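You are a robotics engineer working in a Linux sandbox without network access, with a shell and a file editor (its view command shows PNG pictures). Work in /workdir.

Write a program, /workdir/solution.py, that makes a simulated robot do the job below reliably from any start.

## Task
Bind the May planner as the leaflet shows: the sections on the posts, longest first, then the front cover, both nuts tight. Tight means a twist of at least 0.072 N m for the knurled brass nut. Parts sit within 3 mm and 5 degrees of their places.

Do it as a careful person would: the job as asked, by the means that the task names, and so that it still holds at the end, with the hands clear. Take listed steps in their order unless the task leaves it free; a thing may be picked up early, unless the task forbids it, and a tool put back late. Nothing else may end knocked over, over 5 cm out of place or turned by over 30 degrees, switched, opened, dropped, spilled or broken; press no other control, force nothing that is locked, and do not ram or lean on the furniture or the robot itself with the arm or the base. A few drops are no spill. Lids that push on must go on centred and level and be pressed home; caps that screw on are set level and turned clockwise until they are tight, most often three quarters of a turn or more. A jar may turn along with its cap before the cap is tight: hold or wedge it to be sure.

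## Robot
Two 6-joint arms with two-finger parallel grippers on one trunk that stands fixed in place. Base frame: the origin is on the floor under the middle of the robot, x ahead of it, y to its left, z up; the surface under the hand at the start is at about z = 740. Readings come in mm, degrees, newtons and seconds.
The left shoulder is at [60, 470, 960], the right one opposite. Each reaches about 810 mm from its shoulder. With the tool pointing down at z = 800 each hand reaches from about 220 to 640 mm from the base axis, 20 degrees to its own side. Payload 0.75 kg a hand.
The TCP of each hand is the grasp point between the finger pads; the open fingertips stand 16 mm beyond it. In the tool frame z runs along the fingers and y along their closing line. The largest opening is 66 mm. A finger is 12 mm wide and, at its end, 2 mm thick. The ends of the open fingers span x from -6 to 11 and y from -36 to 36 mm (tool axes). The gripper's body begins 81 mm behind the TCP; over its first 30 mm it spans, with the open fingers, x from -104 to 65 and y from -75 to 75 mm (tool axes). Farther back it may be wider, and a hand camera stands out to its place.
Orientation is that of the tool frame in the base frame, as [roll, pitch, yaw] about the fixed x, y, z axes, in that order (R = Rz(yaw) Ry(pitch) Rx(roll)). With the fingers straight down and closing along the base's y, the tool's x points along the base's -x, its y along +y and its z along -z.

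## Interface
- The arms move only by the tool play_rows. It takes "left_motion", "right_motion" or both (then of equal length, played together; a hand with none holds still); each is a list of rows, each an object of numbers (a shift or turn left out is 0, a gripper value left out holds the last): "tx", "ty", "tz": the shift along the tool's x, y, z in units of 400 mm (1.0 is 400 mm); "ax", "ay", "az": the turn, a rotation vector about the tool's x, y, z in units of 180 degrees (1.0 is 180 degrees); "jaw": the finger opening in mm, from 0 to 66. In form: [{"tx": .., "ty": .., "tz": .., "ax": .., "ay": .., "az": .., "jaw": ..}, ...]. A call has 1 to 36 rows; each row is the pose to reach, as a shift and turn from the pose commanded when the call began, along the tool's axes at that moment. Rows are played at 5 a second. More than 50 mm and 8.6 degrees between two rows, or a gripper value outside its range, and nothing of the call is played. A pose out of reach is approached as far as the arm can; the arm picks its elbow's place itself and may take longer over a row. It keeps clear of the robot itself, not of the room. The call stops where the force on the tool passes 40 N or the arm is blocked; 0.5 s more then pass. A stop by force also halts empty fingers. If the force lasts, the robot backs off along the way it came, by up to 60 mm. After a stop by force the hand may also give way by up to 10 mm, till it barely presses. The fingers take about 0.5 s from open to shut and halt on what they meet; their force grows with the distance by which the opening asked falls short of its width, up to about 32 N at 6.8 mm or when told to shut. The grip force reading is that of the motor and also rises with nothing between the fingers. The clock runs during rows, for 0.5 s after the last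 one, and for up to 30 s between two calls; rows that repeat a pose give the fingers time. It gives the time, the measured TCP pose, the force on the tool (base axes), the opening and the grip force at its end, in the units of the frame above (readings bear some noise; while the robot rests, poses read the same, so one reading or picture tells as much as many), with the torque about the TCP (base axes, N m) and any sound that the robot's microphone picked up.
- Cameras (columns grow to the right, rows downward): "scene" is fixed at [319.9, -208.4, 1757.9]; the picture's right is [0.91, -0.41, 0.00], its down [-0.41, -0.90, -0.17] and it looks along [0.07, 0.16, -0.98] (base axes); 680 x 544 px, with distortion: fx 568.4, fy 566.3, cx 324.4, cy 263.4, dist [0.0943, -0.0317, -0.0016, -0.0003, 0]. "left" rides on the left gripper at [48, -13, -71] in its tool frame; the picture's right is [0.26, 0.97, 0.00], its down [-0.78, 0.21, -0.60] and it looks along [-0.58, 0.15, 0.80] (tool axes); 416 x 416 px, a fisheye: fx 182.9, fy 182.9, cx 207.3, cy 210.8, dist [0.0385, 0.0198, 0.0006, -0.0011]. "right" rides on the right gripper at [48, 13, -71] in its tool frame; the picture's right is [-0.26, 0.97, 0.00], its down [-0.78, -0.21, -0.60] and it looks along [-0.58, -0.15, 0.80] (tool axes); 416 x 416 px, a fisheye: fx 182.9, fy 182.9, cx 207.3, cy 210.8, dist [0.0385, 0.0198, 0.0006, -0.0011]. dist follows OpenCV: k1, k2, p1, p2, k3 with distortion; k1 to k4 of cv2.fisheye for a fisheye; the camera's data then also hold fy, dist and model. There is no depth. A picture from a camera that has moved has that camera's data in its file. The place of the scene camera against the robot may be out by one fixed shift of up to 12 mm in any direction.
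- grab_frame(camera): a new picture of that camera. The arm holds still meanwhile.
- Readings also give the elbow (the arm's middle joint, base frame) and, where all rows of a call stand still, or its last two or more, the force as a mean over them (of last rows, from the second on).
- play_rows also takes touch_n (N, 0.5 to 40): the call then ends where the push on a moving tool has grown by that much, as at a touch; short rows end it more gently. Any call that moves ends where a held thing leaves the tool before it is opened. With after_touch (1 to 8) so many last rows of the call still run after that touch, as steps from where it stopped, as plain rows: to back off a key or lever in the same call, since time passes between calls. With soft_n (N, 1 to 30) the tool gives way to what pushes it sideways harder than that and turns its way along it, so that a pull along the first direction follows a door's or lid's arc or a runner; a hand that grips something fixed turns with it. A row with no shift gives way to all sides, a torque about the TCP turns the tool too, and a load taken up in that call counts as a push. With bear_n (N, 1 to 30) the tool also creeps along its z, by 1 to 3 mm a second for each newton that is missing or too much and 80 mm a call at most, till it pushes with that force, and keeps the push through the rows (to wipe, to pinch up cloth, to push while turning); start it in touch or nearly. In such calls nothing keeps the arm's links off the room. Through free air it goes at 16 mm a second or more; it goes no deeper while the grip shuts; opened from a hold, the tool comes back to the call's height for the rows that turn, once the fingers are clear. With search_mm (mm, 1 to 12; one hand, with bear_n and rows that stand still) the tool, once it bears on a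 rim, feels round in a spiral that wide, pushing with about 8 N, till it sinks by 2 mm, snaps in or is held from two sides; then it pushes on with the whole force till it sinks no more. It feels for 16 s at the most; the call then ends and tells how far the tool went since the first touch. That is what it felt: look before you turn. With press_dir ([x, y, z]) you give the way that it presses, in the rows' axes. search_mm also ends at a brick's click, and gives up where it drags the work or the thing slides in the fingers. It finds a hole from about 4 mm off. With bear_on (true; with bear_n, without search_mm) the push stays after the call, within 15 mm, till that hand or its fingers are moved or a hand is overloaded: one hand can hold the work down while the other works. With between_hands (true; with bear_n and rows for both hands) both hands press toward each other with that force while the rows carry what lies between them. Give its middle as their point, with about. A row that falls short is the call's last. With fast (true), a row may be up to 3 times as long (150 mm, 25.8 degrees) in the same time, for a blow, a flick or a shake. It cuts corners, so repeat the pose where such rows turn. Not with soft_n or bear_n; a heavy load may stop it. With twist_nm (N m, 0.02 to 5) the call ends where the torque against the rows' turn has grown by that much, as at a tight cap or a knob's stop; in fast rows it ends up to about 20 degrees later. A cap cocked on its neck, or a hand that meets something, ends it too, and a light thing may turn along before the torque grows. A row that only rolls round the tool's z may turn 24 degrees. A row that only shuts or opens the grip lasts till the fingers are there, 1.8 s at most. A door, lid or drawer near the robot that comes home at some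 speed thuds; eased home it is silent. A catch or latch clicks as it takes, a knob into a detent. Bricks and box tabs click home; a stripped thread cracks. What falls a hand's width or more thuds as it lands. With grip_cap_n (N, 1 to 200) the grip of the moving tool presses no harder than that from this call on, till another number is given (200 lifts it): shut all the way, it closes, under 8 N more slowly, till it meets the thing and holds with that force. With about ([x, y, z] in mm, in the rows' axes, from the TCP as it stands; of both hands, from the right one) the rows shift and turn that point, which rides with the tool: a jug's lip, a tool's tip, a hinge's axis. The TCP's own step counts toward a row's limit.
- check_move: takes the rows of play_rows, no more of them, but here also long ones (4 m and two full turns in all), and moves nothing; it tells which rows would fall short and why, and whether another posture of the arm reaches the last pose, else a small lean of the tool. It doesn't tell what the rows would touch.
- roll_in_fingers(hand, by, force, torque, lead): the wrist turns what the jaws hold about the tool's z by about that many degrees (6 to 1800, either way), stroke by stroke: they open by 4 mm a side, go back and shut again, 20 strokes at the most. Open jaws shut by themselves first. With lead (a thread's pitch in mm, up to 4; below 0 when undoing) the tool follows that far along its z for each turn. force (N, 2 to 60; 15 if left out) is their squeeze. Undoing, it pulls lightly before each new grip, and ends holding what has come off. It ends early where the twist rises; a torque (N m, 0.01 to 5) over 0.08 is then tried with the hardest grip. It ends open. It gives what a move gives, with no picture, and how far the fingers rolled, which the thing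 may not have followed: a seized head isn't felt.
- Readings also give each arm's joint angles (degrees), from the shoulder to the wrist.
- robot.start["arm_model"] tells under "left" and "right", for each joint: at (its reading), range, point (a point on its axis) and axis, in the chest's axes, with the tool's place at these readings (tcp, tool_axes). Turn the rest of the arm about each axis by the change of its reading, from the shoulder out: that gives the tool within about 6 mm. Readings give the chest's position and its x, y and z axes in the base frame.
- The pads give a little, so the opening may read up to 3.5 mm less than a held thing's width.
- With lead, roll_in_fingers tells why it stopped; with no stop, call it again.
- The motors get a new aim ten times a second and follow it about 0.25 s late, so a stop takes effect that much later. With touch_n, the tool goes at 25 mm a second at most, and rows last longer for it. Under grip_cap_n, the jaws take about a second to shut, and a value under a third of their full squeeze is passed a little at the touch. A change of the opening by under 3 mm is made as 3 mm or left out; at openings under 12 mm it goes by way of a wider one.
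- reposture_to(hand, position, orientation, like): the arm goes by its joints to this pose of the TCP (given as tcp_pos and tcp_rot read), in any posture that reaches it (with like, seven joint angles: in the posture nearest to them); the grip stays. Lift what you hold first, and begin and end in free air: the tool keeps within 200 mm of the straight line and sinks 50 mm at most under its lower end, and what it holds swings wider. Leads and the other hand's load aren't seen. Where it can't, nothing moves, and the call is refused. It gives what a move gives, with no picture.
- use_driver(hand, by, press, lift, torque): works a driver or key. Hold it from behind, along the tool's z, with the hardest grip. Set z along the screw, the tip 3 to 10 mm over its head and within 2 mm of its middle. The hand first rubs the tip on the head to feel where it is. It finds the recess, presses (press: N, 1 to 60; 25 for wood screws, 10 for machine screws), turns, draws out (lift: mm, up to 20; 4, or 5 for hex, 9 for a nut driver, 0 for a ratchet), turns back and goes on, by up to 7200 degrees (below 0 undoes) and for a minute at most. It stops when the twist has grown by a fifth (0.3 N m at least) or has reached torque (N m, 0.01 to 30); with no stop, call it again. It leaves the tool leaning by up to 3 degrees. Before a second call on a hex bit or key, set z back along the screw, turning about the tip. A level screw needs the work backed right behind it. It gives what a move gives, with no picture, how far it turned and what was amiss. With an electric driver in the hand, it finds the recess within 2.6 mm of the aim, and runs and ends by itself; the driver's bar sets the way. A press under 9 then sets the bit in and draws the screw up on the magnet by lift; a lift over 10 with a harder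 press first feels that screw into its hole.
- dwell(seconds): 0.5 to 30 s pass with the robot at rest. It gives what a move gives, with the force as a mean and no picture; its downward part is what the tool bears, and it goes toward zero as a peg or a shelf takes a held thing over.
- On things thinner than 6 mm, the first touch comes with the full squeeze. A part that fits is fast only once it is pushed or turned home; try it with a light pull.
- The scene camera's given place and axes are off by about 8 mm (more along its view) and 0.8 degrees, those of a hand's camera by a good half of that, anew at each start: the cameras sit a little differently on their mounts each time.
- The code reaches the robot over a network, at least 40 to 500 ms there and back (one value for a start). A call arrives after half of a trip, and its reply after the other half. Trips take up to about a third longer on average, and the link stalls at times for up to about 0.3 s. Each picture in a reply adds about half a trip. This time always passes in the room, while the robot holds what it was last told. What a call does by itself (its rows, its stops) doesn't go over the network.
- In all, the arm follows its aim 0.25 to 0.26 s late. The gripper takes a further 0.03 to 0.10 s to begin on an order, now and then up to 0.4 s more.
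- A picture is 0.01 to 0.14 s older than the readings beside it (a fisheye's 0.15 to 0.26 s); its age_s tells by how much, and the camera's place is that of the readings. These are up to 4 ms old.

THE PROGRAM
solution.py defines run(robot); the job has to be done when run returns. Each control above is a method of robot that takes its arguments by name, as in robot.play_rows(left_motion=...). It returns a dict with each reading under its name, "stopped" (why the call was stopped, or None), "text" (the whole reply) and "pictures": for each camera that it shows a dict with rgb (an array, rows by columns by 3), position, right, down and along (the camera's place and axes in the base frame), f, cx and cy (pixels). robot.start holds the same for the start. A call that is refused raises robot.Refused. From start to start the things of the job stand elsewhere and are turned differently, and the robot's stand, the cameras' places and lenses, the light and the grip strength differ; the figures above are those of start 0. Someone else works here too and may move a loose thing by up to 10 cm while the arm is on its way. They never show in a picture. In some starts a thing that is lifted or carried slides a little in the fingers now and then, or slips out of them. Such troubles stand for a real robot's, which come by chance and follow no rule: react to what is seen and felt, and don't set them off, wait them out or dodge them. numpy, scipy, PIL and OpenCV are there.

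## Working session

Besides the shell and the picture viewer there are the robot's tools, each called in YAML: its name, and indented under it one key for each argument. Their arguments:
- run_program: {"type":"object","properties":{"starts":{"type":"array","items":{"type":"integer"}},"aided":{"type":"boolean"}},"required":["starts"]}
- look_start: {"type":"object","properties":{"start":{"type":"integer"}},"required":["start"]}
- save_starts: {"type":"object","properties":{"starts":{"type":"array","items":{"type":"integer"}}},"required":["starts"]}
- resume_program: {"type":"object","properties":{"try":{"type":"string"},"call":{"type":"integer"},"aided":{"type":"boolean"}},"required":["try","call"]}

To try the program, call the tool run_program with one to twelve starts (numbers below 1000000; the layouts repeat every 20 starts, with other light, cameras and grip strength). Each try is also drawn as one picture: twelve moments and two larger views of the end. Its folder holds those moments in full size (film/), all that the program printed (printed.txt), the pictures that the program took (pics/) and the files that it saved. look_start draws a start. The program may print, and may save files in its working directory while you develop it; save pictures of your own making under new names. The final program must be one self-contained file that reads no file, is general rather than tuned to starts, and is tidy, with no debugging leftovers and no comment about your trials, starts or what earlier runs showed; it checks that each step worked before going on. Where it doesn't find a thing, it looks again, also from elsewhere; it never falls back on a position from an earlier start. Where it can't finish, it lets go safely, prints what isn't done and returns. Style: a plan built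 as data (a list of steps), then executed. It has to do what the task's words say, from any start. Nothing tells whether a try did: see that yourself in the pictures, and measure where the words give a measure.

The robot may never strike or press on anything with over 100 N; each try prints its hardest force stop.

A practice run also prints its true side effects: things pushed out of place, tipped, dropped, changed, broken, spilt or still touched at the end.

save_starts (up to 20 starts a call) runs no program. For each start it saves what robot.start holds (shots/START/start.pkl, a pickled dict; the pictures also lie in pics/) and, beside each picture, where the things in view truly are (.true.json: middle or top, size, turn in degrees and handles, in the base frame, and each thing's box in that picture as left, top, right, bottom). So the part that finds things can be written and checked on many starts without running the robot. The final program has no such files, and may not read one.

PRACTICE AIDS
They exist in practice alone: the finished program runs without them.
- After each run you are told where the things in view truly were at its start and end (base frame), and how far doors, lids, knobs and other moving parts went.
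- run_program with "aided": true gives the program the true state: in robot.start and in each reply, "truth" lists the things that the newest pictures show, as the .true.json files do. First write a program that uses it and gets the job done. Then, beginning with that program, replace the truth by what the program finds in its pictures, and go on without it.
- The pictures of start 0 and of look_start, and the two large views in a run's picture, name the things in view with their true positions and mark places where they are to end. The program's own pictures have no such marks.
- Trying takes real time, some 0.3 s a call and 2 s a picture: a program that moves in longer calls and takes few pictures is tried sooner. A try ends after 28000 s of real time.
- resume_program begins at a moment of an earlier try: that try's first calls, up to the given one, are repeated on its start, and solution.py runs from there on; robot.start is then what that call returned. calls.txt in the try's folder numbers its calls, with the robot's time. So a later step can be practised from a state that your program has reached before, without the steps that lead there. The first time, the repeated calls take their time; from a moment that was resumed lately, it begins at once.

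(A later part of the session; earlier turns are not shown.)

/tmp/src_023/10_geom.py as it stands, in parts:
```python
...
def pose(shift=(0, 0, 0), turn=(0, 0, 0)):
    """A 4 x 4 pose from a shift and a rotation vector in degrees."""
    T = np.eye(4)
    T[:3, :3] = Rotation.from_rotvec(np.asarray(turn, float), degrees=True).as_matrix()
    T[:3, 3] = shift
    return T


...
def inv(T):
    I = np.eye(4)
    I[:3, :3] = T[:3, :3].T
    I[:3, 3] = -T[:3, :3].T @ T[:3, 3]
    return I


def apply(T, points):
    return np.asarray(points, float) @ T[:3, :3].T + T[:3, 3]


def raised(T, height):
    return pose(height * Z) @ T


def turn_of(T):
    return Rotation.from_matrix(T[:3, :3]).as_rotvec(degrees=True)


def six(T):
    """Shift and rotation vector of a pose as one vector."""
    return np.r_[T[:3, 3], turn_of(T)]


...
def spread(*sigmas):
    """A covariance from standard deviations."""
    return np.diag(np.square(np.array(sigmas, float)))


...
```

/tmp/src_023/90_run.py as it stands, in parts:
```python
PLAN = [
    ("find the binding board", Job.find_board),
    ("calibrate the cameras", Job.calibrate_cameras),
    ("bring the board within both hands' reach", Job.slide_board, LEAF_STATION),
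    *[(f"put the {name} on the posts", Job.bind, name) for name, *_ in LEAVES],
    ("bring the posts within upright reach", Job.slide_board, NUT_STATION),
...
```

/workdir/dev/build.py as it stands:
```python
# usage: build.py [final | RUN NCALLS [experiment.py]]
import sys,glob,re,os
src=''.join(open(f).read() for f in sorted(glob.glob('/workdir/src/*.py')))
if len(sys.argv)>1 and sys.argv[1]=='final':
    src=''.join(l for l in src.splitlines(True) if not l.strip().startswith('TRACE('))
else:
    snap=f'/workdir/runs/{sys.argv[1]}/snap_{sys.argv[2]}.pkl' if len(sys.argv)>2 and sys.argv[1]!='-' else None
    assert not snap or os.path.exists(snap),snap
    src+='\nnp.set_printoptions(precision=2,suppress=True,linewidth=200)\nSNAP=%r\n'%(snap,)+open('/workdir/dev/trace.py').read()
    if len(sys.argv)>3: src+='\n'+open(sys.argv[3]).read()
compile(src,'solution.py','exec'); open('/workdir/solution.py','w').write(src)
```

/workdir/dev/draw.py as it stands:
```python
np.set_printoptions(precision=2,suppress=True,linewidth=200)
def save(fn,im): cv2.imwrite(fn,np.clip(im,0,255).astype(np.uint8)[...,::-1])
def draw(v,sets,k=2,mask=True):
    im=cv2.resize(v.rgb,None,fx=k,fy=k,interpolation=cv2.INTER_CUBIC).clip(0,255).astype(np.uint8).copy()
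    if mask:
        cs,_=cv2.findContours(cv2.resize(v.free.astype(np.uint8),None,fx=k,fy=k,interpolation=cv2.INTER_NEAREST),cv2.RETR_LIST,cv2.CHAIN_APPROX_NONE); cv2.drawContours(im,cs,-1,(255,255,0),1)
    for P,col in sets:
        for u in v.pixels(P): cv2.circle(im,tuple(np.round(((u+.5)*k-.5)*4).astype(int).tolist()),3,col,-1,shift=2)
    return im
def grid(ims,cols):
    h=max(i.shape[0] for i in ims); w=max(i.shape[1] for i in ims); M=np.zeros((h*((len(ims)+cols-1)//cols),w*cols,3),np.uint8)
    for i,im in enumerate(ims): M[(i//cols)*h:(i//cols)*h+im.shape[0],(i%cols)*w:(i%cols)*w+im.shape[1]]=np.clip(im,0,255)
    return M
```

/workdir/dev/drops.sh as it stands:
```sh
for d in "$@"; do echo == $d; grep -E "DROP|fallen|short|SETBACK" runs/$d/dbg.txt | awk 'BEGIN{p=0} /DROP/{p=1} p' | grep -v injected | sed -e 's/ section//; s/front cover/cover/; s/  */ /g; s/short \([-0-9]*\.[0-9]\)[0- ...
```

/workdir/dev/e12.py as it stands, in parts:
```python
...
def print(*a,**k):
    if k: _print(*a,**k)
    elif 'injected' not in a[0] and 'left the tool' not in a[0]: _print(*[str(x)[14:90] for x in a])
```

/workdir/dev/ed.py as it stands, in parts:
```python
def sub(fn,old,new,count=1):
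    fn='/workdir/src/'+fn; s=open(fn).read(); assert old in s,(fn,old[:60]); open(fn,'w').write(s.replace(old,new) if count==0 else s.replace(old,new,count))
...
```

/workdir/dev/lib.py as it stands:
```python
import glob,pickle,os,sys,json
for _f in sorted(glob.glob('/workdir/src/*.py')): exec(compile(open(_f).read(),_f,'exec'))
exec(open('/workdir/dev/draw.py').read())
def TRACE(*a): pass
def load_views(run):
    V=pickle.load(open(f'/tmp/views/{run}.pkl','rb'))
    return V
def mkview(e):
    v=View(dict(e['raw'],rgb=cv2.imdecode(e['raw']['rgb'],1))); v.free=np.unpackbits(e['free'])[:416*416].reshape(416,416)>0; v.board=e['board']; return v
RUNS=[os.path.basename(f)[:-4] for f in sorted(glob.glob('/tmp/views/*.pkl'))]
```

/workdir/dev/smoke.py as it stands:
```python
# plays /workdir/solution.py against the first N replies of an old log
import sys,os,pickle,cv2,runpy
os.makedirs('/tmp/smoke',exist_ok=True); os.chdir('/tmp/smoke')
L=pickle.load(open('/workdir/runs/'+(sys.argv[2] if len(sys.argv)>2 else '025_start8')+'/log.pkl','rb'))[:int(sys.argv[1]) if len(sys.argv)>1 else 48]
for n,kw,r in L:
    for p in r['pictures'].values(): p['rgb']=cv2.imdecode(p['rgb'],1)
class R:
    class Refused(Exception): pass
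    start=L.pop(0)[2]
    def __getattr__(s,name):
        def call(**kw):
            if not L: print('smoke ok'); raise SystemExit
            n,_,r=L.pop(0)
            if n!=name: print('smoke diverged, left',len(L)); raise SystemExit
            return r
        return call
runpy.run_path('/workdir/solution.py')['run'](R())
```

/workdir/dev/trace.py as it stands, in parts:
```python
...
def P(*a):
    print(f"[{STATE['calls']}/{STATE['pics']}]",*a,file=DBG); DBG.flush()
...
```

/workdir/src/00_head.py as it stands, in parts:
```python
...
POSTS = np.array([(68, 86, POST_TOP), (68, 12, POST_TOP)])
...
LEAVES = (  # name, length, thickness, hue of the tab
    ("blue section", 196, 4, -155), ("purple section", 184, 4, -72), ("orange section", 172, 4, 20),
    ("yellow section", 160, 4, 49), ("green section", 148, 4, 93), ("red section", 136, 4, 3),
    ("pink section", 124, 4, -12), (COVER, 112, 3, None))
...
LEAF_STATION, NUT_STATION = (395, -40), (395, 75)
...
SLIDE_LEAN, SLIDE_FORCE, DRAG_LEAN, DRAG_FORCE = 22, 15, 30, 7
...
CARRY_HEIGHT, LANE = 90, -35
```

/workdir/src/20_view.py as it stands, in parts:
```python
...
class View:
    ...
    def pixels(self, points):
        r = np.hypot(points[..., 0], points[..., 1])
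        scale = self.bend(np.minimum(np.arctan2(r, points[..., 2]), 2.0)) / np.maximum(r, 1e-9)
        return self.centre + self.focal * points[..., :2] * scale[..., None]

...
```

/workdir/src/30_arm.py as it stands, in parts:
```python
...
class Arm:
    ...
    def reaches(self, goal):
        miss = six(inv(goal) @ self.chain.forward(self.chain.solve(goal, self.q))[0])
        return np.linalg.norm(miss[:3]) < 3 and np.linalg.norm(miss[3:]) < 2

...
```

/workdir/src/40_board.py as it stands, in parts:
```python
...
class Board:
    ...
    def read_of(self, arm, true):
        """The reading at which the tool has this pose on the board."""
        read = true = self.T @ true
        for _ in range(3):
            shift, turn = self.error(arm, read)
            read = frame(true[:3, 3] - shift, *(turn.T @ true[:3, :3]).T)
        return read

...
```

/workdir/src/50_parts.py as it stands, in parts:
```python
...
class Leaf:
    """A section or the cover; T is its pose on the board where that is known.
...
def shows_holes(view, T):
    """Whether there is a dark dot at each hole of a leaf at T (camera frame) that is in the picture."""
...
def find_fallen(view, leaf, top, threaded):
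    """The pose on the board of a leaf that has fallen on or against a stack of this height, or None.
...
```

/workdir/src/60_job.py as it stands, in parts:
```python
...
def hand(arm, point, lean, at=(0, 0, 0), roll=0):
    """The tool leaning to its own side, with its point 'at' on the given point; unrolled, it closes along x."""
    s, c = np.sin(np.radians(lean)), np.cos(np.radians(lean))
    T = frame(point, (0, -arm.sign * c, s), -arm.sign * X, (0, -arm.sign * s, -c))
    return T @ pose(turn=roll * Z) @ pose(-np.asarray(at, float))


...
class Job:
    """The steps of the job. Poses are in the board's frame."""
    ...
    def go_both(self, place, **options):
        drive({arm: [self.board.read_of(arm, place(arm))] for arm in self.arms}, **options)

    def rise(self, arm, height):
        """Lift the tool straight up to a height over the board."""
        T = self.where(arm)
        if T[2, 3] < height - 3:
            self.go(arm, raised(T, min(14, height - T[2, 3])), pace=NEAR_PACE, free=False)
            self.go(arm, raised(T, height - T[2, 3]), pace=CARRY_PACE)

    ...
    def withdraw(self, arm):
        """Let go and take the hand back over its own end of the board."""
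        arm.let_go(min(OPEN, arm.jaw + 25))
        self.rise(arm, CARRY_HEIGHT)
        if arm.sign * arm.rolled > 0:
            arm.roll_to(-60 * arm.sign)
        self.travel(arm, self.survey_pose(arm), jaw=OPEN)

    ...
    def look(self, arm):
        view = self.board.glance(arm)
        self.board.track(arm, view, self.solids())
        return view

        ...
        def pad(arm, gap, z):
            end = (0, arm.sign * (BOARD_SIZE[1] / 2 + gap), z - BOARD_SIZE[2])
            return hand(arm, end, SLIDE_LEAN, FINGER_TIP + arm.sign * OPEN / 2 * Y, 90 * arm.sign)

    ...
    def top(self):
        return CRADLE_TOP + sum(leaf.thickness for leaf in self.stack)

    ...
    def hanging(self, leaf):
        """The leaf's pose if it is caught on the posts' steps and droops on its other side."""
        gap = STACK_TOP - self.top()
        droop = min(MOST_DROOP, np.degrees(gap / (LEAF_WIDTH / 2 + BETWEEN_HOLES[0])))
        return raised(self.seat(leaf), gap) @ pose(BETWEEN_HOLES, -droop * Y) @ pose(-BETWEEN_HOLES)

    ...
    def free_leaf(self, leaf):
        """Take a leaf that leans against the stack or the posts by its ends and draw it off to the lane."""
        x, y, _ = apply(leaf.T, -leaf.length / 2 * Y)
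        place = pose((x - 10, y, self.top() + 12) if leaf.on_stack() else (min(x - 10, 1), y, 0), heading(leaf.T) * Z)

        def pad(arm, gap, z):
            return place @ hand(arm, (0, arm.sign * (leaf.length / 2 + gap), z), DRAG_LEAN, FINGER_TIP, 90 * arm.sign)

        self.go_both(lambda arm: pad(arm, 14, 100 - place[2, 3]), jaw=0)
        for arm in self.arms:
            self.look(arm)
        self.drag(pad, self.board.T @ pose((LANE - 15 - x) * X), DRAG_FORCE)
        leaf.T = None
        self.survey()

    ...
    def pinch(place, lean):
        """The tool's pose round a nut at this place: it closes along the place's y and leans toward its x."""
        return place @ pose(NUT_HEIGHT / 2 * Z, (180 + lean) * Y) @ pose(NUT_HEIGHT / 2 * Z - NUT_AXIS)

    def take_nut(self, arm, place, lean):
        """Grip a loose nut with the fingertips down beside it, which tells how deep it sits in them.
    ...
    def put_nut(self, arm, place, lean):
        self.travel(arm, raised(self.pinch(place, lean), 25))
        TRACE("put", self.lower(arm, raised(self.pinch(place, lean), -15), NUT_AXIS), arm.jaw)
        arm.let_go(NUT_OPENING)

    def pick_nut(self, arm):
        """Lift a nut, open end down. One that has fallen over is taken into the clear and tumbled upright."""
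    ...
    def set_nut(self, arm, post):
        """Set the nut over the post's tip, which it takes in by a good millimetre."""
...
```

run_program:
  starts: [0,20,37,5,34,3]

```text
start 0: the program ran to its end; ended at 1470 s after 702 calls; force stops 0; side effects: none; picture: runs/028_start0/film.png
truly, at the start (base frame, mm): blue planner section middle [397.0, 230.0, 760.0], turned -90.0 degrees; purple planner section middle [313.0, -280.0, 760.0], turned -90.0 degrees; orange planner section middle [483.0, -280.0, 760.0], turned -90.0 degrees; yellow planner section middle [567.0, 230.0, 760.0], turned -90.0 degrees; green planner section middle [312.0, 230.0, 760.0], turned -90.0 degrees; red planner section middle [568.0, -280.0, 760.0], turned -90.0 degrees; pink planner section middle [398.0, -280.0, 760.0], turned -90.0 degrees; planner front cover middle [482.0, 230.0, 759.0], turned -90.0 degrees; knurled brass nut middle [380.0, 15.0, 755.0], turned 90.0 degrees; knurled brass nut middle [380.0, -65.0, 755.0], turned 90.0 degrees; binding board middle [440.0, -25.0, 752.0], turned -90.0 degrees; planner back board middle [490.0, -25.0, 781.0], turned -90.0 degrees
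truly, at the end (base frame, mm): blue planner section middle [450.0, -37.0, 766.0], turned -91.0 degrees; purple planner section middle [450.0, -32.0, 770.0], turned -90.0 degrees; orange planner section middle [450.0, -26.0, 774.0], turned -90.0 degrees; yellow planner section middle [451.0, -20.0, 778.0], turned -90.0 degrees; green planner section middle [450.0, -14.0, 782.0], turned -90.0 degrees; red planner section middle [451.0, -9.0, 786.0], turned -90.0 degrees; pink planner section middle [450.0, -3.0, 790.0], turned -91.0 degrees; planner front cover middle [451.0, 3.0, 793.0], turned -91.0 degrees; knurled brass nut middle [341.0, 1.0, 755.0], turned 90.0 degrees; knurled brass nut middle [340.0, -79.0, 755.0], turned 90.0 degrees; planner back board middle [451.0, -40.0, 781.0], turned -90.0 degrees; binding board middle [400.0, -40.0, 752.0], turned -90.0 degrees
the green section on the posts: the green section jams on the posts
 bound.

start 20: the program ran to its end; ended at 1481 s after 750 calls; force stops 0; side effects: none; picture: runs/028_start20/film.png
truly, at the start (base frame, mm): blue planner section middle [398.0, 230.0, 760.0], turned -90.0 degrees; purple planner section middle [313.0, -280.0, 760.0], turned -90.0 degrees; orange planner section middle [483.0, -280.0, 760.0], turned -90.0 degrees; yellow planner section middle [568.0, 230.0, 760.0], turned -90.0 degrees; green planner section middle [313.0, 230.0, 760.0], turned -90.0 degrees; red planner section middle [567.0, -280.0, 760.0], turned -90.0 degrees; pink planner section middle [397.0, -280.0, 760.0], turned -90.0 degrees; planner front cover middle [482.0, 230.0, 759.0], turned -90.0 degrees; knurled brass nut middle [380.0, 15.0, 755.0], turned 90.0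 degrees; knurled brass nut middle [380.0, -65.0, 755.0], turned 90.0 degrees; binding board middle [440.0, -25.0, 752.0], turned -90.0 degrees; planner back board middle [490.0, -25.0, 781.0], turned -90.0 degrees
truly, at the end (base frame, mm): blue planner section middle [450.0, -33.0, 766.0], turned -90.0 degrees; purple planner section middle [450.0, -28.0, 770.0], turned -90.0 degrees; orange planner section middle [449.0, -22.0, 774.0], turned -90.0 degrees; yellow planner section middle [450.0, -16.0, 778.0], turned -90.0 degrees; green planner section middle [449.0, -10.0, 782.0], turned -90.0 degrees; red planner section middle [449.0, -4.0, 786.0], turned -90.0 degrees; pink planner section middle [449.0, 2.0, 790.0], turned -90.0 degrees; planner front cover middle [449.0, 8.0, 793.0], turned -90.0 degrees; knurled brass nut middle [312.0, 5.0, 755.0], turned 94.0 degrees; knurled brass nut middle [312.0, -75.0, 755.0], turned 90.0 degrees; planner back board middle [450.0, -36.0, 781.0], turned -90.0 degrees; binding board middle [399.0, -35.0, 752.0], turned -90.0 degrees
the purple section on the posts: the purple section isn't where it was
the purple section on the posts: the purple section isn't where it was
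the purple section on the posts: the purple section isn't where it was
the purple section on the posts: the purple section isn't where it was
the purple section on the posts: the fingers didn't get round the purple sec
 bound.

start 37: the program ran to its end; ended at 1449 s after 780 calls; force stops 0; side effects: none; picture: runs/028_start37/film.png
truly, at the start (base frame, mm): blue planner section middle [397.0, 180.0, 760.0], turned -90.0 degrees; purple planner section middle [313.0, -330.0, 760.0], turned -90.0 degrees; orange planner section middle [483.0, -330.0, 760.0], turned -90.0 degrees; yellow planner section middle [567.0, 180.0, 760.0], turned -90.0 degrees; green planner section middle [312.0, 180.0, 760.0], turned -90.0 degrees; red planner section middle [568.0, -330.0, 760.0], turned -90.0 degrees; pink planner section middle [398.0, -330.0, 760.0], turned -90.0 degrees; planner front cover middle [482.0, 180.0, 759.0], turned -90.0 degrees; knurled brass nut middle [380.0, -35.0, 755.0], turned 90.0 degrees; knurled brass nut middle [380.0, -115.0, 755.0], turned 90.0 degrees; binding board middle [440.0, -75.0, 752.0], turned -90.0 degrees; planner back board middle [490.0, -75.0, 781.0], turned -90.0 degrees
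truly, at the end (base frame, mm): blue planner section middle [448.0, -37.0, 766.0], turned -90.0 degrees; purple planner section middle [449.0, -32.0, 770.0], turned -90.0 degrees; orange planner section middle [448.0, -26.0, 774.0], turned -90.0 degrees; yellow planner section middle [449.0, -20.0, 778.0], turned -90.0 degrees; green planner section middle [448.0, -14.0, 782.0], turned -90.0 degrees; red planner section middle [448.0, -7.0, 786.0], turned -90.0 degrees; pink planner section middle [448.0, -1.0, 790.0], turned -90.0 degrees; planner front cover middle [448.0, 5.0, 793.0], turned -90.0 degrees; knurled brass nut middle [338.0, 2.0, 755.0], turned 89.0 degrees; knurled brass nut middle [338.0, -78.0, 755.0], turned 89.0 degrees; planner back board middle [448.0, -39.0, 781.0], turned -90.0 degrees; binding board middle [398.0, -38.0, 752.0], turned -91.0 degrees
the yellow section on the posts: the fingers didn't get round the yellow sec
the pink section on the posts: the fingers didn't get round the pink section
the pink section on the posts: the fingers didn't get round the pink section
 bound.

start 5: the program ran to its end; ended at 1403 s after 721 calls; force stops 1, the hardest at 40 N; side effects: none; picture: runs/028_start5/film.png
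truly, at the start (base frame, mm): blue planner section middle [498.0, 230.0, 760.0], turned -90.0 degrees; purple planner section middle [413.0, -280.0, 760.0], turned -90.0 degrees; orange planner section middle [583.0, -280.0, 760.0], turned -90.0 degrees; yellow planner section middle [668.0, 230.0, 760.0], turned -90.0 degrees; green planner section middle [413.0, 230.0, 760.0], turned -90.0 degrees; red planner section middle [668.0, -280.0, 760.0], turned -90.0 degrees; pink planner section middle [498.0, -280.0, 760.0], turned -90.0 degrees; planner front cover middle [582.0, 230.0, 759.0], turned -90.0 degrees; knurled brass nut middle [480.0, 15.0, 755.0], turned 90.0 degrees; knurled brass nut middle [494.0, -59.0, 755.0], turned 49.0 degrees; binding board middle [540.0, -25.0, 752.0], turned -90.0 degrees; planner back board middle [590.0, -25.0, 781.0], turned -90.0 degrees
truly, at the end (base frame, mm): blue planner section middle [454.0, -36.0, 766.0], turned -89.0 degrees; purple planner section middle [454.0, -29.0, 770.0], turned -88.0 degrees; orange planner section middle [455.0, -23.0, 774.0], turned -89.0 degrees; yellow planner section middle [454.0, -17.0, 778.0], turned -89.0 degrees; green planner section middle [454.0, -11.0, 782.0], turned -89.0 degrees; red planner section middle [454.0, -5.0, 786.0], turned -89.0 degrees; pink planner section middle [454.0, 1.0, 790.0], turned -88.0 degrees; planner front cover middle [454.0, 6.0, 793.0], turned -89.0 degrees; knurled brass nut middle [315.0, 1.0, 755.0], turned 88.0 degrees; knurled brass nut middle [320.0, -75.0, 755.0], turned 70.0 degrees; planner back board middle [454.0, -37.0, 781.0], turned -89.0 degrees; binding board middle [405.0, -38.0, 752.0], turned -89.0 degrees
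the orange section on the posts: the fingers didn't get round the orange sec
the green section on the posts: stopped in row 2 (right hand): the force on 
 bound.

start 34: the program ran to its end; ended at 1564 s after 770 calls; force stops 0; side effects: none; picture: runs/028_start34/film.png
truly, at the start (base frame, mm): blue planner section middle [397.0, 230.0, 760.0], turned -90.0 degrees; purple planner section middle [313.0, -280.0, 760.0], turned -90.0 degrees; orange planner section middle [483.0, -280.0, 760.0], turned -90.0 degrees; yellow planner section middle [567.0, 230.0, 760.0], turned -90.0 degrees; green planner section middle [312.0, 230.0, 760.0], turned -90.0 degrees; red planner section middle [568.0, -280.0, 760.0], turned -90.0 degrees; pink planner section middle [398.0, -280.0, 760.0], turned -90.0 degrees; planner front cover middle [482.0, 230.0, 759.0], turned -90.0 degrees; knurled brass nut middle [380.0, 15.0, 755.0], turned 90.0 degrees; knurled brass nut middle [383.0, -53.0, 755.0], turned 71.0 degrees; binding board middle [440.0, -25.0, 752.0], turned -90.0 degrees; planner back board middle [490.0, -25.0, 781.0], turned -90.0 degrees
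truly, at the end (base frame, mm): blue planner section middle [446.0, -43.0, 766.0], turned -89.0 degrees; purple planner section middle [445.0, -37.0, 770.0], turned -89.0 degrees; orange planner section middle [445.0, -31.0, 774.0], turned -89.0 degrees; yellow planner section middle [445.0, -24.0, 778.0], turned -89.0 degrees; green planner section middle [445.0, -18.0, 782.0], turned -89.0 degrees; red planner section middle [445.0, -12.0, 786.0], turned -89.0 degrees; pink planner section middle [445.0, -6.0, 790.0], turned -90.0 degrees; planner front cover middle [445.0, 0.0, 793.0], turned -90.0 degrees; knurled brass nut middle [335.0, -4.0, 755.0], turned 90.0 degrees; knurled brass nut middle [339.0, -72.0, 755.0], turned 71.0 degrees; planner back board middle [446.0, -44.0, 781.0], turned -90.0 degrees; binding board middle [395.0, -44.0, 752.0], turned -90.0 degrees
the orange section on the posts: the fingers didn't get round the orange sec
 bound.

start 3: the program ran to its end; ended at 1619 s after 699 calls; force stops 0; side effects: none; picture: runs/028_start3/film.png
truly, at the start (base frame, mm): blue planner section middle [447.0, 230.0, 760.0], turned -90.0 degrees; purple planner section middle [363.0, -280.0, 760.0], turned -90.0 degrees; orange planner section middle [533.0, -280.0, 760.0], turned -90.0 degrees; yellow planner section middle [617.0, 230.0, 760.0], turned -90.0 degrees; green planner section middle [362.0, 230.0, 760.0], turned -90.0 degrees; red planner section middle [618.0, -280.0, 760.0], turned -90.0 degrees; pink planner section middle [448.0, -280.0, 760.0], turned -90.0 degrees; planner front cover middle [532.0, 230.0, 759.0], turned -90.0 degrees; knurled brass nut middle [431.0, 42.0, 755.0], turned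 -111.0 degrees; knurled brass nut middle [444.0, -56.0, 755.0], turned -104.0 degrees; binding board middle [490.0, -25.0, 752.0], turned -90.0 degrees; planner back board middle [540.0, -25.0, 781.0], turned -90.0 degrees
truly, at the end (base frame, mm): blue planner section middle [453.0, -39.0, 766.0], turned -90.0 degrees; purple planner section middle [453.0, -32.0, 770.0], turned -90.0 degrees; orange planner section middle [453.0, -26.0, 774.0], turned -90.0 degrees; yellow planner section middle [453.0, -20.0, 778.0], turned -90.0 degrees; green planner section middle [453.0, -15.0, 782.0], turned -90.0 degrees; red planner section middle [453.0, -9.0, 786.0], turned -90.0 degrees; pink planner section middle [453.0, -2.0, 790.0], turned -90.0 degrees; planner front cover middle [453.0, 3.0, 793.0], turned -90.0 degrees; knurled brass nut middle [319.0, 25.0, 755.0], turned -112.0 degrees; knurled brass nut middle [320.0, -71.0, 755.0], turned -112.0 degrees; planner back board middle [453.0, -41.0, 781.0], turned -90.0 degrees; binding board middle [403.0, -40.0, 752.0], turned -90.0 degrees
the yellow section on the posts: the yellow section jams on the posts
the yellow section on the posts: the fingers didn't get round the yellow sec
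 bound.
```

```bash
cd /workdir && bash dev/drops.sh 028_start20 | sed -n 3p; grep -E "leaf " runs/028_start20/dbg.txt | sed -n 7,16p | cut -c1-100; bash dev/drops.sh 028_start5 028_start37 028_start34 028_start3| grep SETBACK | cut -c1-420; grep -B7 "the force on" runs/028_start5/dbg.txt | cut -c1-200
```

```text
[33] DROP purple x 52 y 1 gap 4;[39] 120/126 0.56 [43 34 53] [ -1 -19 -0] purple;[41] SETBACK the purple isn't where it was;[44] 144/173 0.43 [47 37 43] [ -3 -31 0] purple;[45] SETBACK the purple isn't where it was;[48] 106/135 0.41 [47 37 44] [ -2 -31 0] purple;[49] SETBACK the purple isn't where it was;[52] 123/148 0.28 [47 36 44] [ -1 -31 -0] purple;[53] SETBACK the purple isn't where it was;[56] 109/139 0.33 [47 36 45] [ -1 -31 -0] purple;s0.3;[58] SETBACK the fingers didn't get round the purple;[61] 117/124 0.17 [43 37 40] [ 0 -39 0] purple;s6.8;s-0.5
[171/40] leaf right 164/193 0.26 inn [  3.4  -2.2 -15.   -0.3 -10.4  -1.7] sig [0.1 0.1 0.3 0.2 0.3 
[173/41] leaf right 153/191 0.26 inn [ 3.9 -5.9 -3.  -0.2 -0.2 -1.2] sig [0.  0.1 0.2 0.1 0.3 0. ]
[189/45] leaf right 157/194 0.25 inn [  5.3 -10.5  -5.7   1.2   7.8  -4.1] sig [0.1 0.1 0.2 0.2 0.7 
[201/49] leaf right 157/194 0.21 inn [  5.  -10.1  -6.6   0.8   6.4  -3.9] sig [0.  0.1 0.2 0.2 0.6 
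[213/53] leaf right 157/194 0.22 inn [  5.  -10.1  -7.4  -0.2   6.9  -3.6] sig [0.  0.1 0.2 0.2 0.6 
[225/57] leaf right 157/194 0.22 inn [  4.6 -10.   -7.4   0.    7.2  -3.6] sig [0.1 0.1 0.2 0.2 0.6 
[227/58] leaf right 147/190 0.24 inn [-0.9  0.7 -4.7  0.1 -3.1  0.5] sig [0.  0.1 0.2 0.1 0.4 0. ]
[282/69] leaf right 201/203 0.23 inn [-2.4  2.8 -9.5 -0.1 16.8 -1.2] sig [0.1 0.1 0.2 0.2 0.4 0. ]
[284/70] leaf right 186/193 0.22 inn [-1.1  2.7  5.7  0.   1.7  1.1] sig [0.  0.1 0.1 0.1 0.2 0. ]
[325/77] leaf right 193/196 0.28 inn [ 0.  -7.  -6.3  1.   2.  -0.6] sig [0.  0.1 0.1 0.1 0.4 0. ]
[44] DROP orange x 2 y 0 gap 24;[47] 180/185 0.30 [-6 41 13] [ 1 -15 0] orange;s14.0;[56] SETBACK the fingers didn't get round the orange;s2.7;s-0.6
[89] DROP green x 25 y 0 gap 24;[92] 104/107 0.17 [16 30 26] [ -0 -60 0] green;[94] SETBACK slip;[97] 106/107 0.15 [ 5 30 21] [ -0 -41 1] green;s2.9;s0.1
[70] DROP yellow x 52 y -0 gap 16;[73] 130/150 0.27 [50 30 52] [ 1 -14 0] yellow;s-0.6;[77] SETBACK the fingers didn't get round the yellow;[80] 141/155 0.37 [45 30 49] [ 2 -27 -0] yellow;s-1.5;s0.3
[126] DROP pink x 48 y 2 gap 3;[129] 107/132 0.22 [42 43 50] [ 0 -17 -1] pink;s-1.8;[133] SETBACK the fingers didn't get round the pink;[136] 116/138 0.31 [31 42 45] [-0 -3 -0] pink;s11.6;[140] SETBACK the fingers didn't get round the pink;[143] 115/136 0.28 [32 41 45] [-0 -3 -0] pink;s2.9;s-1.1
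[64] DROP orange x 50 y 1 gap 4;[67] 134/163 0.31 [47 40 43] [ -4 -31 1] orange;s0.2;[71] SETBACK the fingers didn't get round the orange;[76] 115/118 0.22 [46 37 44] [ 0 -35 -0] orange;s4.9;s0.2
[65] DROP yellow x 50 y -2 gap 3;[68] 146/153 0.53 [48 33 49] [ 2 -28 -1] yellow;s-1.2;[74] SETBACK the yellow jams on the posts;[77] 129/147 0.39 [48 34 48] [ 1 -24 0] yellow;s-0.1;[79] SETBACK the fingers didn't get round the yellow;[82] 152/152 0.27 [46 36 47] [ 1 -30 0] yellow;s-0.0;s-0.2
[452/91] track left 137/156 0.13 at [ -1. 375. 175.] inn [-0.  -8.3 -1.3  0.  -0.1 -0.4] sig [0.5 0.2 0.2]
[452/91] track right 95/135 0.26 at [   2. -379.  169.] inn [-2.5 -8.8 -6.3  0.2  1.3 -0.6] sig [0.7 0.4 0.3]
[452/91] board [401.2 -41.4 752.8   0.    0.    0.2]
[454/92] track left 235/251 0.15 at [  9.  63. 145.] inn [-4.4 -6.7  0.1  0.1 -0.   0.9] sig [0.2 0.1 0.1]
[455/92] fallen 104/107 0.17 [16. 30. 26.] [ -0. -60.   0.] green section
[457/93] track left 120/149 0.27 at [ -0. 121. 109.] inn [-1.6  2.4 -1.8 -0.3 -0.  -0.9] sig [0.7 0.4 0.2]
[458/94] track right 70/76 0.15 at [-19. -63. 130.] inn [-21.9  12.4  22.   -2.4  -2.8  -2.6] sig [2.3 0.4 0.6]
[460/94] SETBACK stopped in row 2 (right hand): the force on the tool passed its limit at 40 N (the readings are from after the stop); the commanded pose is now the measured one
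```

```bash
cd /workdir && for s in 20 34; do python dev/views.py 028_start$s > /dev/null 2>&1 & done; wait; for s in 3 37; do python dev/views.py 028_start$s > /dev/null 2>&1 & done; wait
cat > /tmp/f6.py <<'EOF'
exec(open('/workdir/dev/lib.py').read())
class J(Job):
    def __init__(s,e):
        s.leaves={n:Leaf(n,l,t) for n,l,t,_ in LEAVES}; s.stack=[s.leaves[n] for n in e['stack']]
ims=[]
for run,ns in [('028_start20',[44,48]),('028_start34',[67]),('028_start3',[68,77]),('028_start37',[73])]:
    V={e['n']:e for e in load_views(run)}
    for n in ns:
        j=J(V[n]); leaf=j.leaves[LEAVES[len(j.stack)][0]]; v=mkview(V[n]); sets=[]
        print(run,n,end=': ')
        for up in (0,6):
            g=v.board@raised(j.hanging(leaf),up)
            fit=v.fit(g,leaf.page,spread(3,3,1,1,1.5,3),(5,3,2,2),pivot=leaf.middle); T=inv(v.board)@fit.T
            print(fit.used,fit.seen,'%.2f'%fit.rms,apply(T,leaf.middle).round(0),turn_of(T).round(0),shows_holes(v,fit.T),end=' | ')
        print()
        T=find_fallen(v,leaf,j.top(),())
        c=v.pixels(apply(fit.T,(0,-80,0))).astype(int)*3
        ims.append(draw(v,[(apply(fit.T,leaf.page.point[::2]),(0,0,255))]+([(apply(v.board@T,leaf.page.point[::2]),(255,0,0))] if T is not None else []),3,False)[max(0,c[1]-300):c[1]+420,c[0]-200:c[0]+200])
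save('/tmp/m.png',grid(ims,6)[::1,::1])
im=cv2.imread('/tmp/m.png'); cv2.imwrite('/tmp/m.png',cv2.resize(im,None,fx=.75,fy=.75,interpolation=cv2.INTER_AREA))
EOF
python /tmp/f6.py
```

```text
028_start20 44: 131 173 0.28 [48. 35. 41.] [  1. -25.  -1.] True | 83 168 0.23 [49. 34. 50.] [  1. -20.  -1.] False | 
028_start20 48: 136 176 0.30 [48. 36. 42.] [  1. -27.  -1.] True | 85 173 0.22 [50. 34. 51.] [  1. -20.  -1.] False | 
028_start34 67: 121 164 0.27 [48. 39. 42.] [ -1. -26.   0.] True | 71 160 0.23 [50. 37. 50.] [ -0. -15.   0.] False | 
028_start3 68: 129 156 0.33 [49. 34. 43.] [ -1. -20.  -0.] False | 136 154 0.33 [49. 33. 47.] [ -1. -25.  -0.] True | 
028_start3 77: 113 148 0.26 [49. 34. 46.] [  2. -17.  -0.] True | 122 148 0.31 [48. 34. 49.] [  2. -21.  -0.] True | 
028_start37 73: 129 150 0.29 [50. 31. 52.] [  1. -13.   0.] True | 130 150 0.27 [50. 30. 52.] [  1. -14.   0.] True | 
```

View /tmp/m.png

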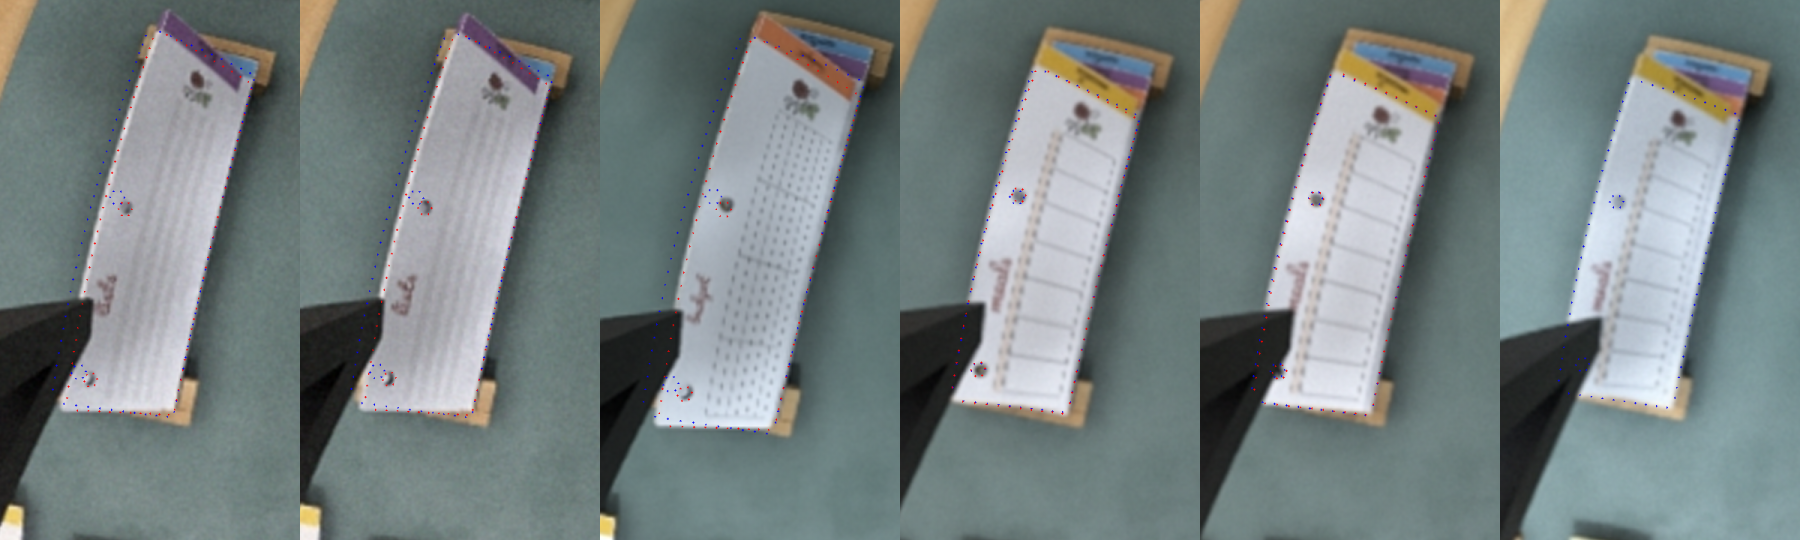

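```bash
cd /workdir && python - <<'EOF'
exec(open('/workdir/dev/ed.py').read())
sub('60_job.py','''        self.go_both(lambda arm: pad(arm, 14, 100 - place[2, 3]), jaw=0)
        for arm in self.arms:
            self.look(arm)
''','''        self.go_both(lambda arm: hand(arm, (0, y / 2 + arm.sign * 130, 140), DRAG_LEAN))
        for arm in self.arms:
            self.look(arm)
        self.go_both(lambda arm: pad(arm, 14, 100 - place[2, 3]), jaw=0)
''')
EOF
grep -E "DROP|SETBACK|short|sight|bore|put " runs/025_start8/dbg.txt | awk 'BEGIN{p=0} /DROP nut/{p=1} p' | cut -c1-130; cat dev/e10.py; ls runs/023_start23/snap*; grep step runs/023_start23/dbg.txt | tail -5
```

```text
[590/121] DROP nut x 3
[591/121] SETBACK injected nut drop
[604/126] sight S 0.44 I 0.34 L 0.54 47/48 [ 8.  87.  -4.6 -0. ]
[606/127] sight S 0.47 I 0.43 L 0.59 47/50 [ 7.  87.1 -2.9  0. ]
[609/127] short 19.709986217004282 True [ 7.05 87.05  0.    0.    0.    0.  ]
[609/127] SETBACK the fingers didn't get down beside the nut
[625/132] sight S 0.45 I 0.34 L 0.51 48/48 [ 7.6 87.1 -4.2 -0. ]
[627/133] sight S 0.44 I 0.42 L 0.61 46/50 [ 7.3 86.7 -2.9 -0. ]
[631/133] short 20.13966983061723 True [ 7.29 86.74  0.    0.    0.    0.  ]
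[631/133] SETBACK the fingers didn't get down beside the nut
[647/138] sight S 0.43 I 0.36 L 0.47 48/48 [ 7.2 86.7 -3.7 -0. ]
[649/139] sight S 0.46 I 0.43 L 0.59 44/50 [ 6.8 86.7 -2.7  0. ]
[662/139] short 10.249312084673187 True [ 6.8  86.73  0.    0.    0.    0.  ]
[663/139] bore 0.01376683346956888
[674/139] put 17.770790855307613 14.8
[686/143] sight S 0.47 I 0.56 L 0.67 44/44 [-74.6 148.   -0.9  -0. ]
[688/144] sight S 0.28 I 0.26 L 0.65 44/44 [-72.8 148.6  -5.6   0. ]
[702/144] short 7.503106904678798 True [-72.79 148.57   0.     0.     0.     0.  ]
[703/144] bore 0.011669938436687252
[872/151] sight S 0.39 I 0.60 L 0.69 40/42 [-77.  -39.6   0.1  -0. ]
[874/152] sight S 0.29 I 0.24 L 0.64 44/44 [-74.5 -38.7  -4.9  -0. ]
[889/152] short 8.010937010934786 True [-74.49 -38.67   0.     0.     0.     0.  ]
[890/152] bore 0.009511295838165772
[894/153] DROP nut x 45
[895/153] SETBACK injected nut drop
[916/162] sight S 0.40 I 0.53 L 0.66 36/44 [46.4 11.8 46.   0. ]
[918/163] sight S 0.51 I 0.51 L 0.69 34/44 [47.4 11.7 43.7 -0. ]
[928/163] short 7.828234441109771 True [47.41 11.74 46.    0.    0.    0.  ]
[929/163] bore 0.014378328038986341
NUT_CLEARING=(-95,105,0)
def drop(job,k):
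    arm=job.left
    job.pick_nut(arm)
    if k is None: return job.put_nut(arm,pose((-60,50,0)),0)
    job.go(arm, job.pinch(pose((-55,65,55),(10+17*k)*Z),(-35,25,-20,-42)[k]))
    arm.grip(NUT_OPENING); arm.load=None
PLAN[2:]=[("slide",Job.slide_board,NUT_STATION)]+[("drop",drop,k) for k in (0,1,2,3,None)]
ATTEMPTS=3
runs/023_start23/snap_0.pkl
runs/023_start23/snap_104.pkl
runs/023_start23/snap_13.pkl
runs/023_start23/snap_155.pkl
runs/023_start23/snap_196.pkl
runs/023_start23/snap_241.pkl
runs/023_start23/snap_281.pkl
runs/023_start23/snap_332.pkl
runs/023_start23/snap_372.pkl
runs/023_start23/snap_4.pkl
runs/023_start23/snap_424.pkl
runs/023_start23/snap_444.pkl
runs/023_start23/snap_53.pkl
runs/023_start23/snap_598.pkl
runs/023_start23/snap_800.pkl
runs/023_start23/snap_820.pkl
[372/70] step put the front cover on the posts
[424/83] step bring the posts within upright reach
[444/85] step screw the first nut tight
[598/91] step screw the second nut tight
[800/99] step slide the board back to its place
```

```bash
cd /workdir && cat > dev/e13.py <<'EOF'
# nut recoveries without leaves: each round lays the nut over or turns it upside down, the next one has to set it on a post
DONE=set()
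def check(job,k):
    arm=job.left
    if k in DONE: return
    job.pick_nut(arm); job.set_nut(arm,POSTS[0]); P('DROP check ok',k); DONE.add(k)
    arm.load=Nut; job.rise(arm,CARRY_HEIGHT)
    r=np.random.default_rng(int(abs(job.robot.start['left_tcp_pos'][0])*10)+k)
    c=pose((-75,150,0),45*Z); job.put_nut(arm,c,0)
    if k==4: return job.withdraw(arm)
    spot=pose((r.uniform(-70,-20),r.uniform(20,120),0),r.uniform(-10,100)*Z); way=(30,-45) if k!=2 else (-40,35)
    job.take_nut(arm,c,way[0])
    if k==1:
        job.put_nut(arm,c,way[1]); job.take_nut(arm,c,way[0]); spot=pose(spot[:3,3],45*Z)
    if not arm.reaches(job.board.read_of(arm,job.pinch(spot,way[1]))): spot=pose(spot[:3,3],45*Z)
    job.put_nut(arm,spot,way[1]); P('DROP laid',k,six(spot).round(0)); job.withdraw(arm)
PLAN[2:]=[("slide",Job.slide_board,NUT_STATION)]+[("check %d"%k,check,k) for k in range(5)]
ATTEMPTS=4
EOF
python dev/build.py - - dev/e13.py && python dev/smoke.py 20
```

```text
smoke ok
```

run_program:
  starts: [0,2,20,37]

```text
start 0: the program ran to its end; ended at 706 s after 416 calls; force stops 0; side effects: none; picture: runs/029_start0/film.png
truly, at the start (base frame, mm): blue planner section middle [397.0, 230.0, 760.0], turned -90.0 degrees; purple planner section middle [313.0, -280.0, 760.0], turned -90.0 degrees; orange planner section middle [483.0, -280.0, 760.0], turned -90.0 degrees; yellow planner section middle [567.0, 230.0, 760.0], turned -90.0 degrees; green planner section middle [312.0, 230.0, 760.0], turned -90.0 degrees; red planner section middle [568.0, -280.0, 760.0], turned -90.0 degrees; pink planner section middle [398.0, -280.0, 760.0], turned -90.0 degrees; planner front cover middle [482.0, 230.0, 759.0], turned -90.0 degrees; knurled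 brass nut middle [380.0, 15.0, 755.0], turned 90.0 degrees; knurled brass nut middle [380.0, -65.0, 755.0], turned 90.0 degrees; binding board middle [440.0, -25.0, 752.0], turned -90.0 degrees; planner back board middle [490.0, -25.0, 781.0], turned -90.0 degrees
truly, at the end (base frame, mm): blue planner section middle [356.0, 332.0, 760.0], turned -91.0 degrees; purple planner section middle [268.0, -178.0, 760.0], turned -90.0 degrees; orange planner section middle [436.0, -179.0, 760.0], turned -91.0 degrees; yellow planner section middle [527.0, 329.0, 760.0], turned -91.0 degrees; green planner section middle [272.0, 333.0, 760.0], turned -90.0 degrees; red planner section middle [520.0, -180.0, 760.0], turned -91.0 degrees; pink planner section middle [351.0, -178.0, 760.0], turned -91.0 degrees; planner front cover middle [441.0, 331.0, 759.0], turned -91.0 degrees; knurled brass nut middle [320.0, 233.0, 795.0], turned 114.0 degrees; knurled brass nut middle [331.0, 26.0, 755.0], turned 85.0 degrees; planner back board middle [368.0, 157.0, 777.0], turned -46.0 degrees; ink pad block middle [560.0, 722.0, 752.0], turned -90.0 degrees; binding board middle [396.0, 77.0, 752.0], turned -91.0 degrees
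Trying to check 0: the nut isn't where it was
Trying to check 1: the nut won't go on the post
Trying to check 1: the nut won't go on the post
Trying to check 1: the nut won't go on the post
Trying to check 1: the nut won't go on the post
Not done: check 1; check 2; check 3; check 4

start 2: the program ran to its end; ended at 792 s after 443 calls; force stops 0; side effects: none; picture: runs/029_start2/film.png
truly, at the start (base frame, mm): blue planner section middle [498.0, 230.0, 760.0], turned -90.0 degrees; purple planner section middle [413.0, -280.0, 760.0], turned -90.0 degrees; orange planner section middle [583.0, -280.0, 760.0], turned -90.0 degrees; yellow planner section middle [668.0, 230.0, 760.0], turned -90.0 degrees; green planner section middle [413.0, 230.0, 760.0], turned -90.0 degrees; red planner section middle [667.0, -280.0, 760.0], turned -90.0 degrees; pink planner section middle [497.0, -280.0, 760.0], turned -90.0 degrees; planner front cover middle [582.0, 230.0, 759.0], turned -90.0 degrees; knurled brass nut middle [480.0, 15.0, 755.0], turned 90.0 degrees; knurled brass nut middle [480.0, -65.0, 755.0], turned 90.0 degrees; binding board middle [540.0, -25.0, 752.0], turned -90.0 degrees; planner back board middle [590.0, -25.0, 781.0], turned -90.0 degrees
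truly, at the end (base frame, mm): blue planner section middle [364.0, 332.0, 760.0], turned -89.0 degrees; purple planner section middle [286.0, -179.0, 760.0], turned -89.0 degrees; orange planner section middle [452.0, -179.0, 760.0], turned -90.0 degrees; yellow planner section middle [539.0, 328.0, 760.0], turned -90.0 degrees; green planner section middle [283.0, 331.0, 760.0], turned -90.0 degrees; red planner section middle [540.0, -181.0, 760.0], turned -90.0 degrees; pink planner section middle [365.0, -178.0, 760.0], turned -90.0 degrees; planner front cover middle [450.0, 332.0, 759.0], turned -90.0 degrees; knurled brass nut middle [330.0, 227.0, 795.0], turned 137.0 degrees; knurled brass nut middle [344.0, 26.0, 755.0], turned 88.0 degrees; planner back board middle [380.0, 153.0, 778.0], turned -44.0 degrees; ink pad block middle [660.0, 722.0, 752.0], turned -90.0 degrees; binding board middle [406.0, 78.0, 752.0], turned -90.0 degrees
Trying to check 0: stopped in row 4 (left hand): the held thing left the tool; the commanded pose is now the measured one
Trying to check 1: the nut won't go on the post
Trying to check 1: the nut won't go on the post
Trying to check 1: the nut won't go on the post
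Trying to check 1: the nut won't go on the post
Not done: check 1; check 2; check 3; check 4

start 20: the program ran to its end; ended at 592 s after 396 calls; force stops 0; side effects: none; picture: runs/029_start20/film.png
truly, at the start (base frame, mm): blue planner section middle [398.0, 230.0, 760.0], turned -90.0 degrees; purple planner section middle [313.0, -280.0, 760.0], turned -90.0 degrees; orange planner section middle [483.0, -280.0, 760.0], turned -90.0 degrees; yellow planner section middle [568.0, 230.0, 760.0], turned -90.0 degrees; green planner section middle [313.0, 230.0, 760.0], turned -90.0 degrees; red planner section middle [567.0, -280.0, 760.0], turned -90.0 degrees; pink planner section middle [397.0, -280.0, 760.0], turned -90.0 degrees; planner front cover middle [482.0, 230.0, 759.0], turned -90.0 degrees; knurled brass nut middle [380.0, 15.0, 755.0], turned 90.0 degrees; knurled brass nut middle [380.0, -65.0, 755.0], turned 90.0 degrees; binding board middle [440.0, -25.0, 752.0], turned -90.0 degrees; planner back board middle [490.0, -25.0, 781.0], turned -90.0 degrees
truly, at the end (base frame, mm): blue planner section middle [354.0, 331.0, 760.0], turned -91.0 degrees; purple planner section middle [264.0, -178.0, 760.0], turned -91.0 degrees; orange planner section middle [432.0, -180.0, 760.0], turned -91.0 degrees; yellow planner section middle [524.0, 328.0, 760.0], turned -91.0 degrees; green planner section middle [270.0, 332.0, 760.0], turned -91.0 degrees; red planner section middle [517.0, -181.0, 760.0], turned -91.0 degrees; pink planner section middle [347.0, -178.0, 760.0], turned -91.0 degrees; planner front cover middle [439.0, 330.0, 759.0], turned -91.0 degrees; knurled brass nut middle [323.0, 221.0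, 795.0], turned 118.0 degrees; knurled brass nut middle [345.0, 29.0, 755.0], turned 86.0 degrees; planner back board middle [372.0, 146.0, 778.0], turned -45.0 degrees; ink pad block middle [560.0, 722.0, 752.0], turned -90.0 degrees; binding board middle [393.0, 76.0, 752.0], turned -91.0 degrees
Trying to check 0: stopped in row 1 (left hand): the held thing left the tool; the commanded pose is now the measured one
Trying to check 1: the nut won't go on the post
Trying to check 1: the nut won't go on the post
Trying to check 1: the nut won't go on the post
Trying to check 1: the nut won't go on the post
Not done: check 1; check 2; check 3; check 4

start 37: the program ran to its end; ended at 587 s after 391 calls; force stops 0; side effects: none; picture: runs/029_start37/film.png
truly, at the start (base frame, mm): blue planner section middle [397.0, 180.0, 760.0], turned -90.0 degrees; purple planner section middle [313.0, -330.0, 760.0], turned -90.0 degrees; orange planner section middle [483.0, -330.0, 760.0], turned -90.0 degrees; yellow planner section middle [567.0, 180.0, 760.0], turned -90.0 degrees; green planner section middle [312.0, 180.0, 760.0], turned -90.0 degrees; red planner section middle [568.0, -330.0, 760.0], turned -90.0 degrees; pink planner section middle [398.0, -330.0, 760.0], turned -90.0 degrees; planner front cover middle [482.0, 180.0, 759.0], turned -90.0 degrees; knurled brass nut middle [380.0, -35.0, 755.0], turned 90.0 degrees; knurled brass nut middle [380.0, -115.0, 755.0], turned 90.0 degrees; binding board middle [440.0, -75.0, 752.0], turned -90.0 degrees; planner back board middle [490.0, -75.0, 781.0], turned -90.0 degrees
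truly, at the end (base frame, mm): blue planner section middle [356.0, 330.0, 760.0], turned -90.0 degrees; purple planner section middle [273.0, -181.0, 760.0], turned -90.0 degrees; orange planner section middle [440.0, -180.0, 760.0], turned -90.0 degrees; yellow planner section middle [526.0, 329.0, 760.0], turned -90.0 degrees; green planner section middle [272.0, 329.0, 760.0], turned -90.0 degrees; red planner section middle [524.0, -181.0, 760.0], turned -90.0 degrees; pink planner section middle [356.0, -180.0, 760.0], turned -90.0 degrees; planner front cover middle [441.0, 330.0, 759.0], turned -90.0 degrees; knurled brass nut middle [322.0, 224.0, 795.0], turned 133.0 degrees; knurled brass nut middle [337.0, 29.0, 755.0], turned 86.0 degrees; ink pad block middle [560.0, 672.0, 752.0], turned -90.0 degrees; planner back board middle [371.0, 150.0, 777.0], turned -45.0 degrees; binding board middle [398.0, 75.0, 752.0], turned -90.0 degrees
Trying to check 0: stopped in row 4 (left hand): the held thing left the tool; the commanded pose is now the measured one
Trying to check 1: the nut won't go on the post
Trying to check 1: the nut won't go on the post
Trying to check 1: the nut won't go on the post
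Trying to check 1: the nut won't go on the post
Not done: check 1; check 2; check 3; check 4
```

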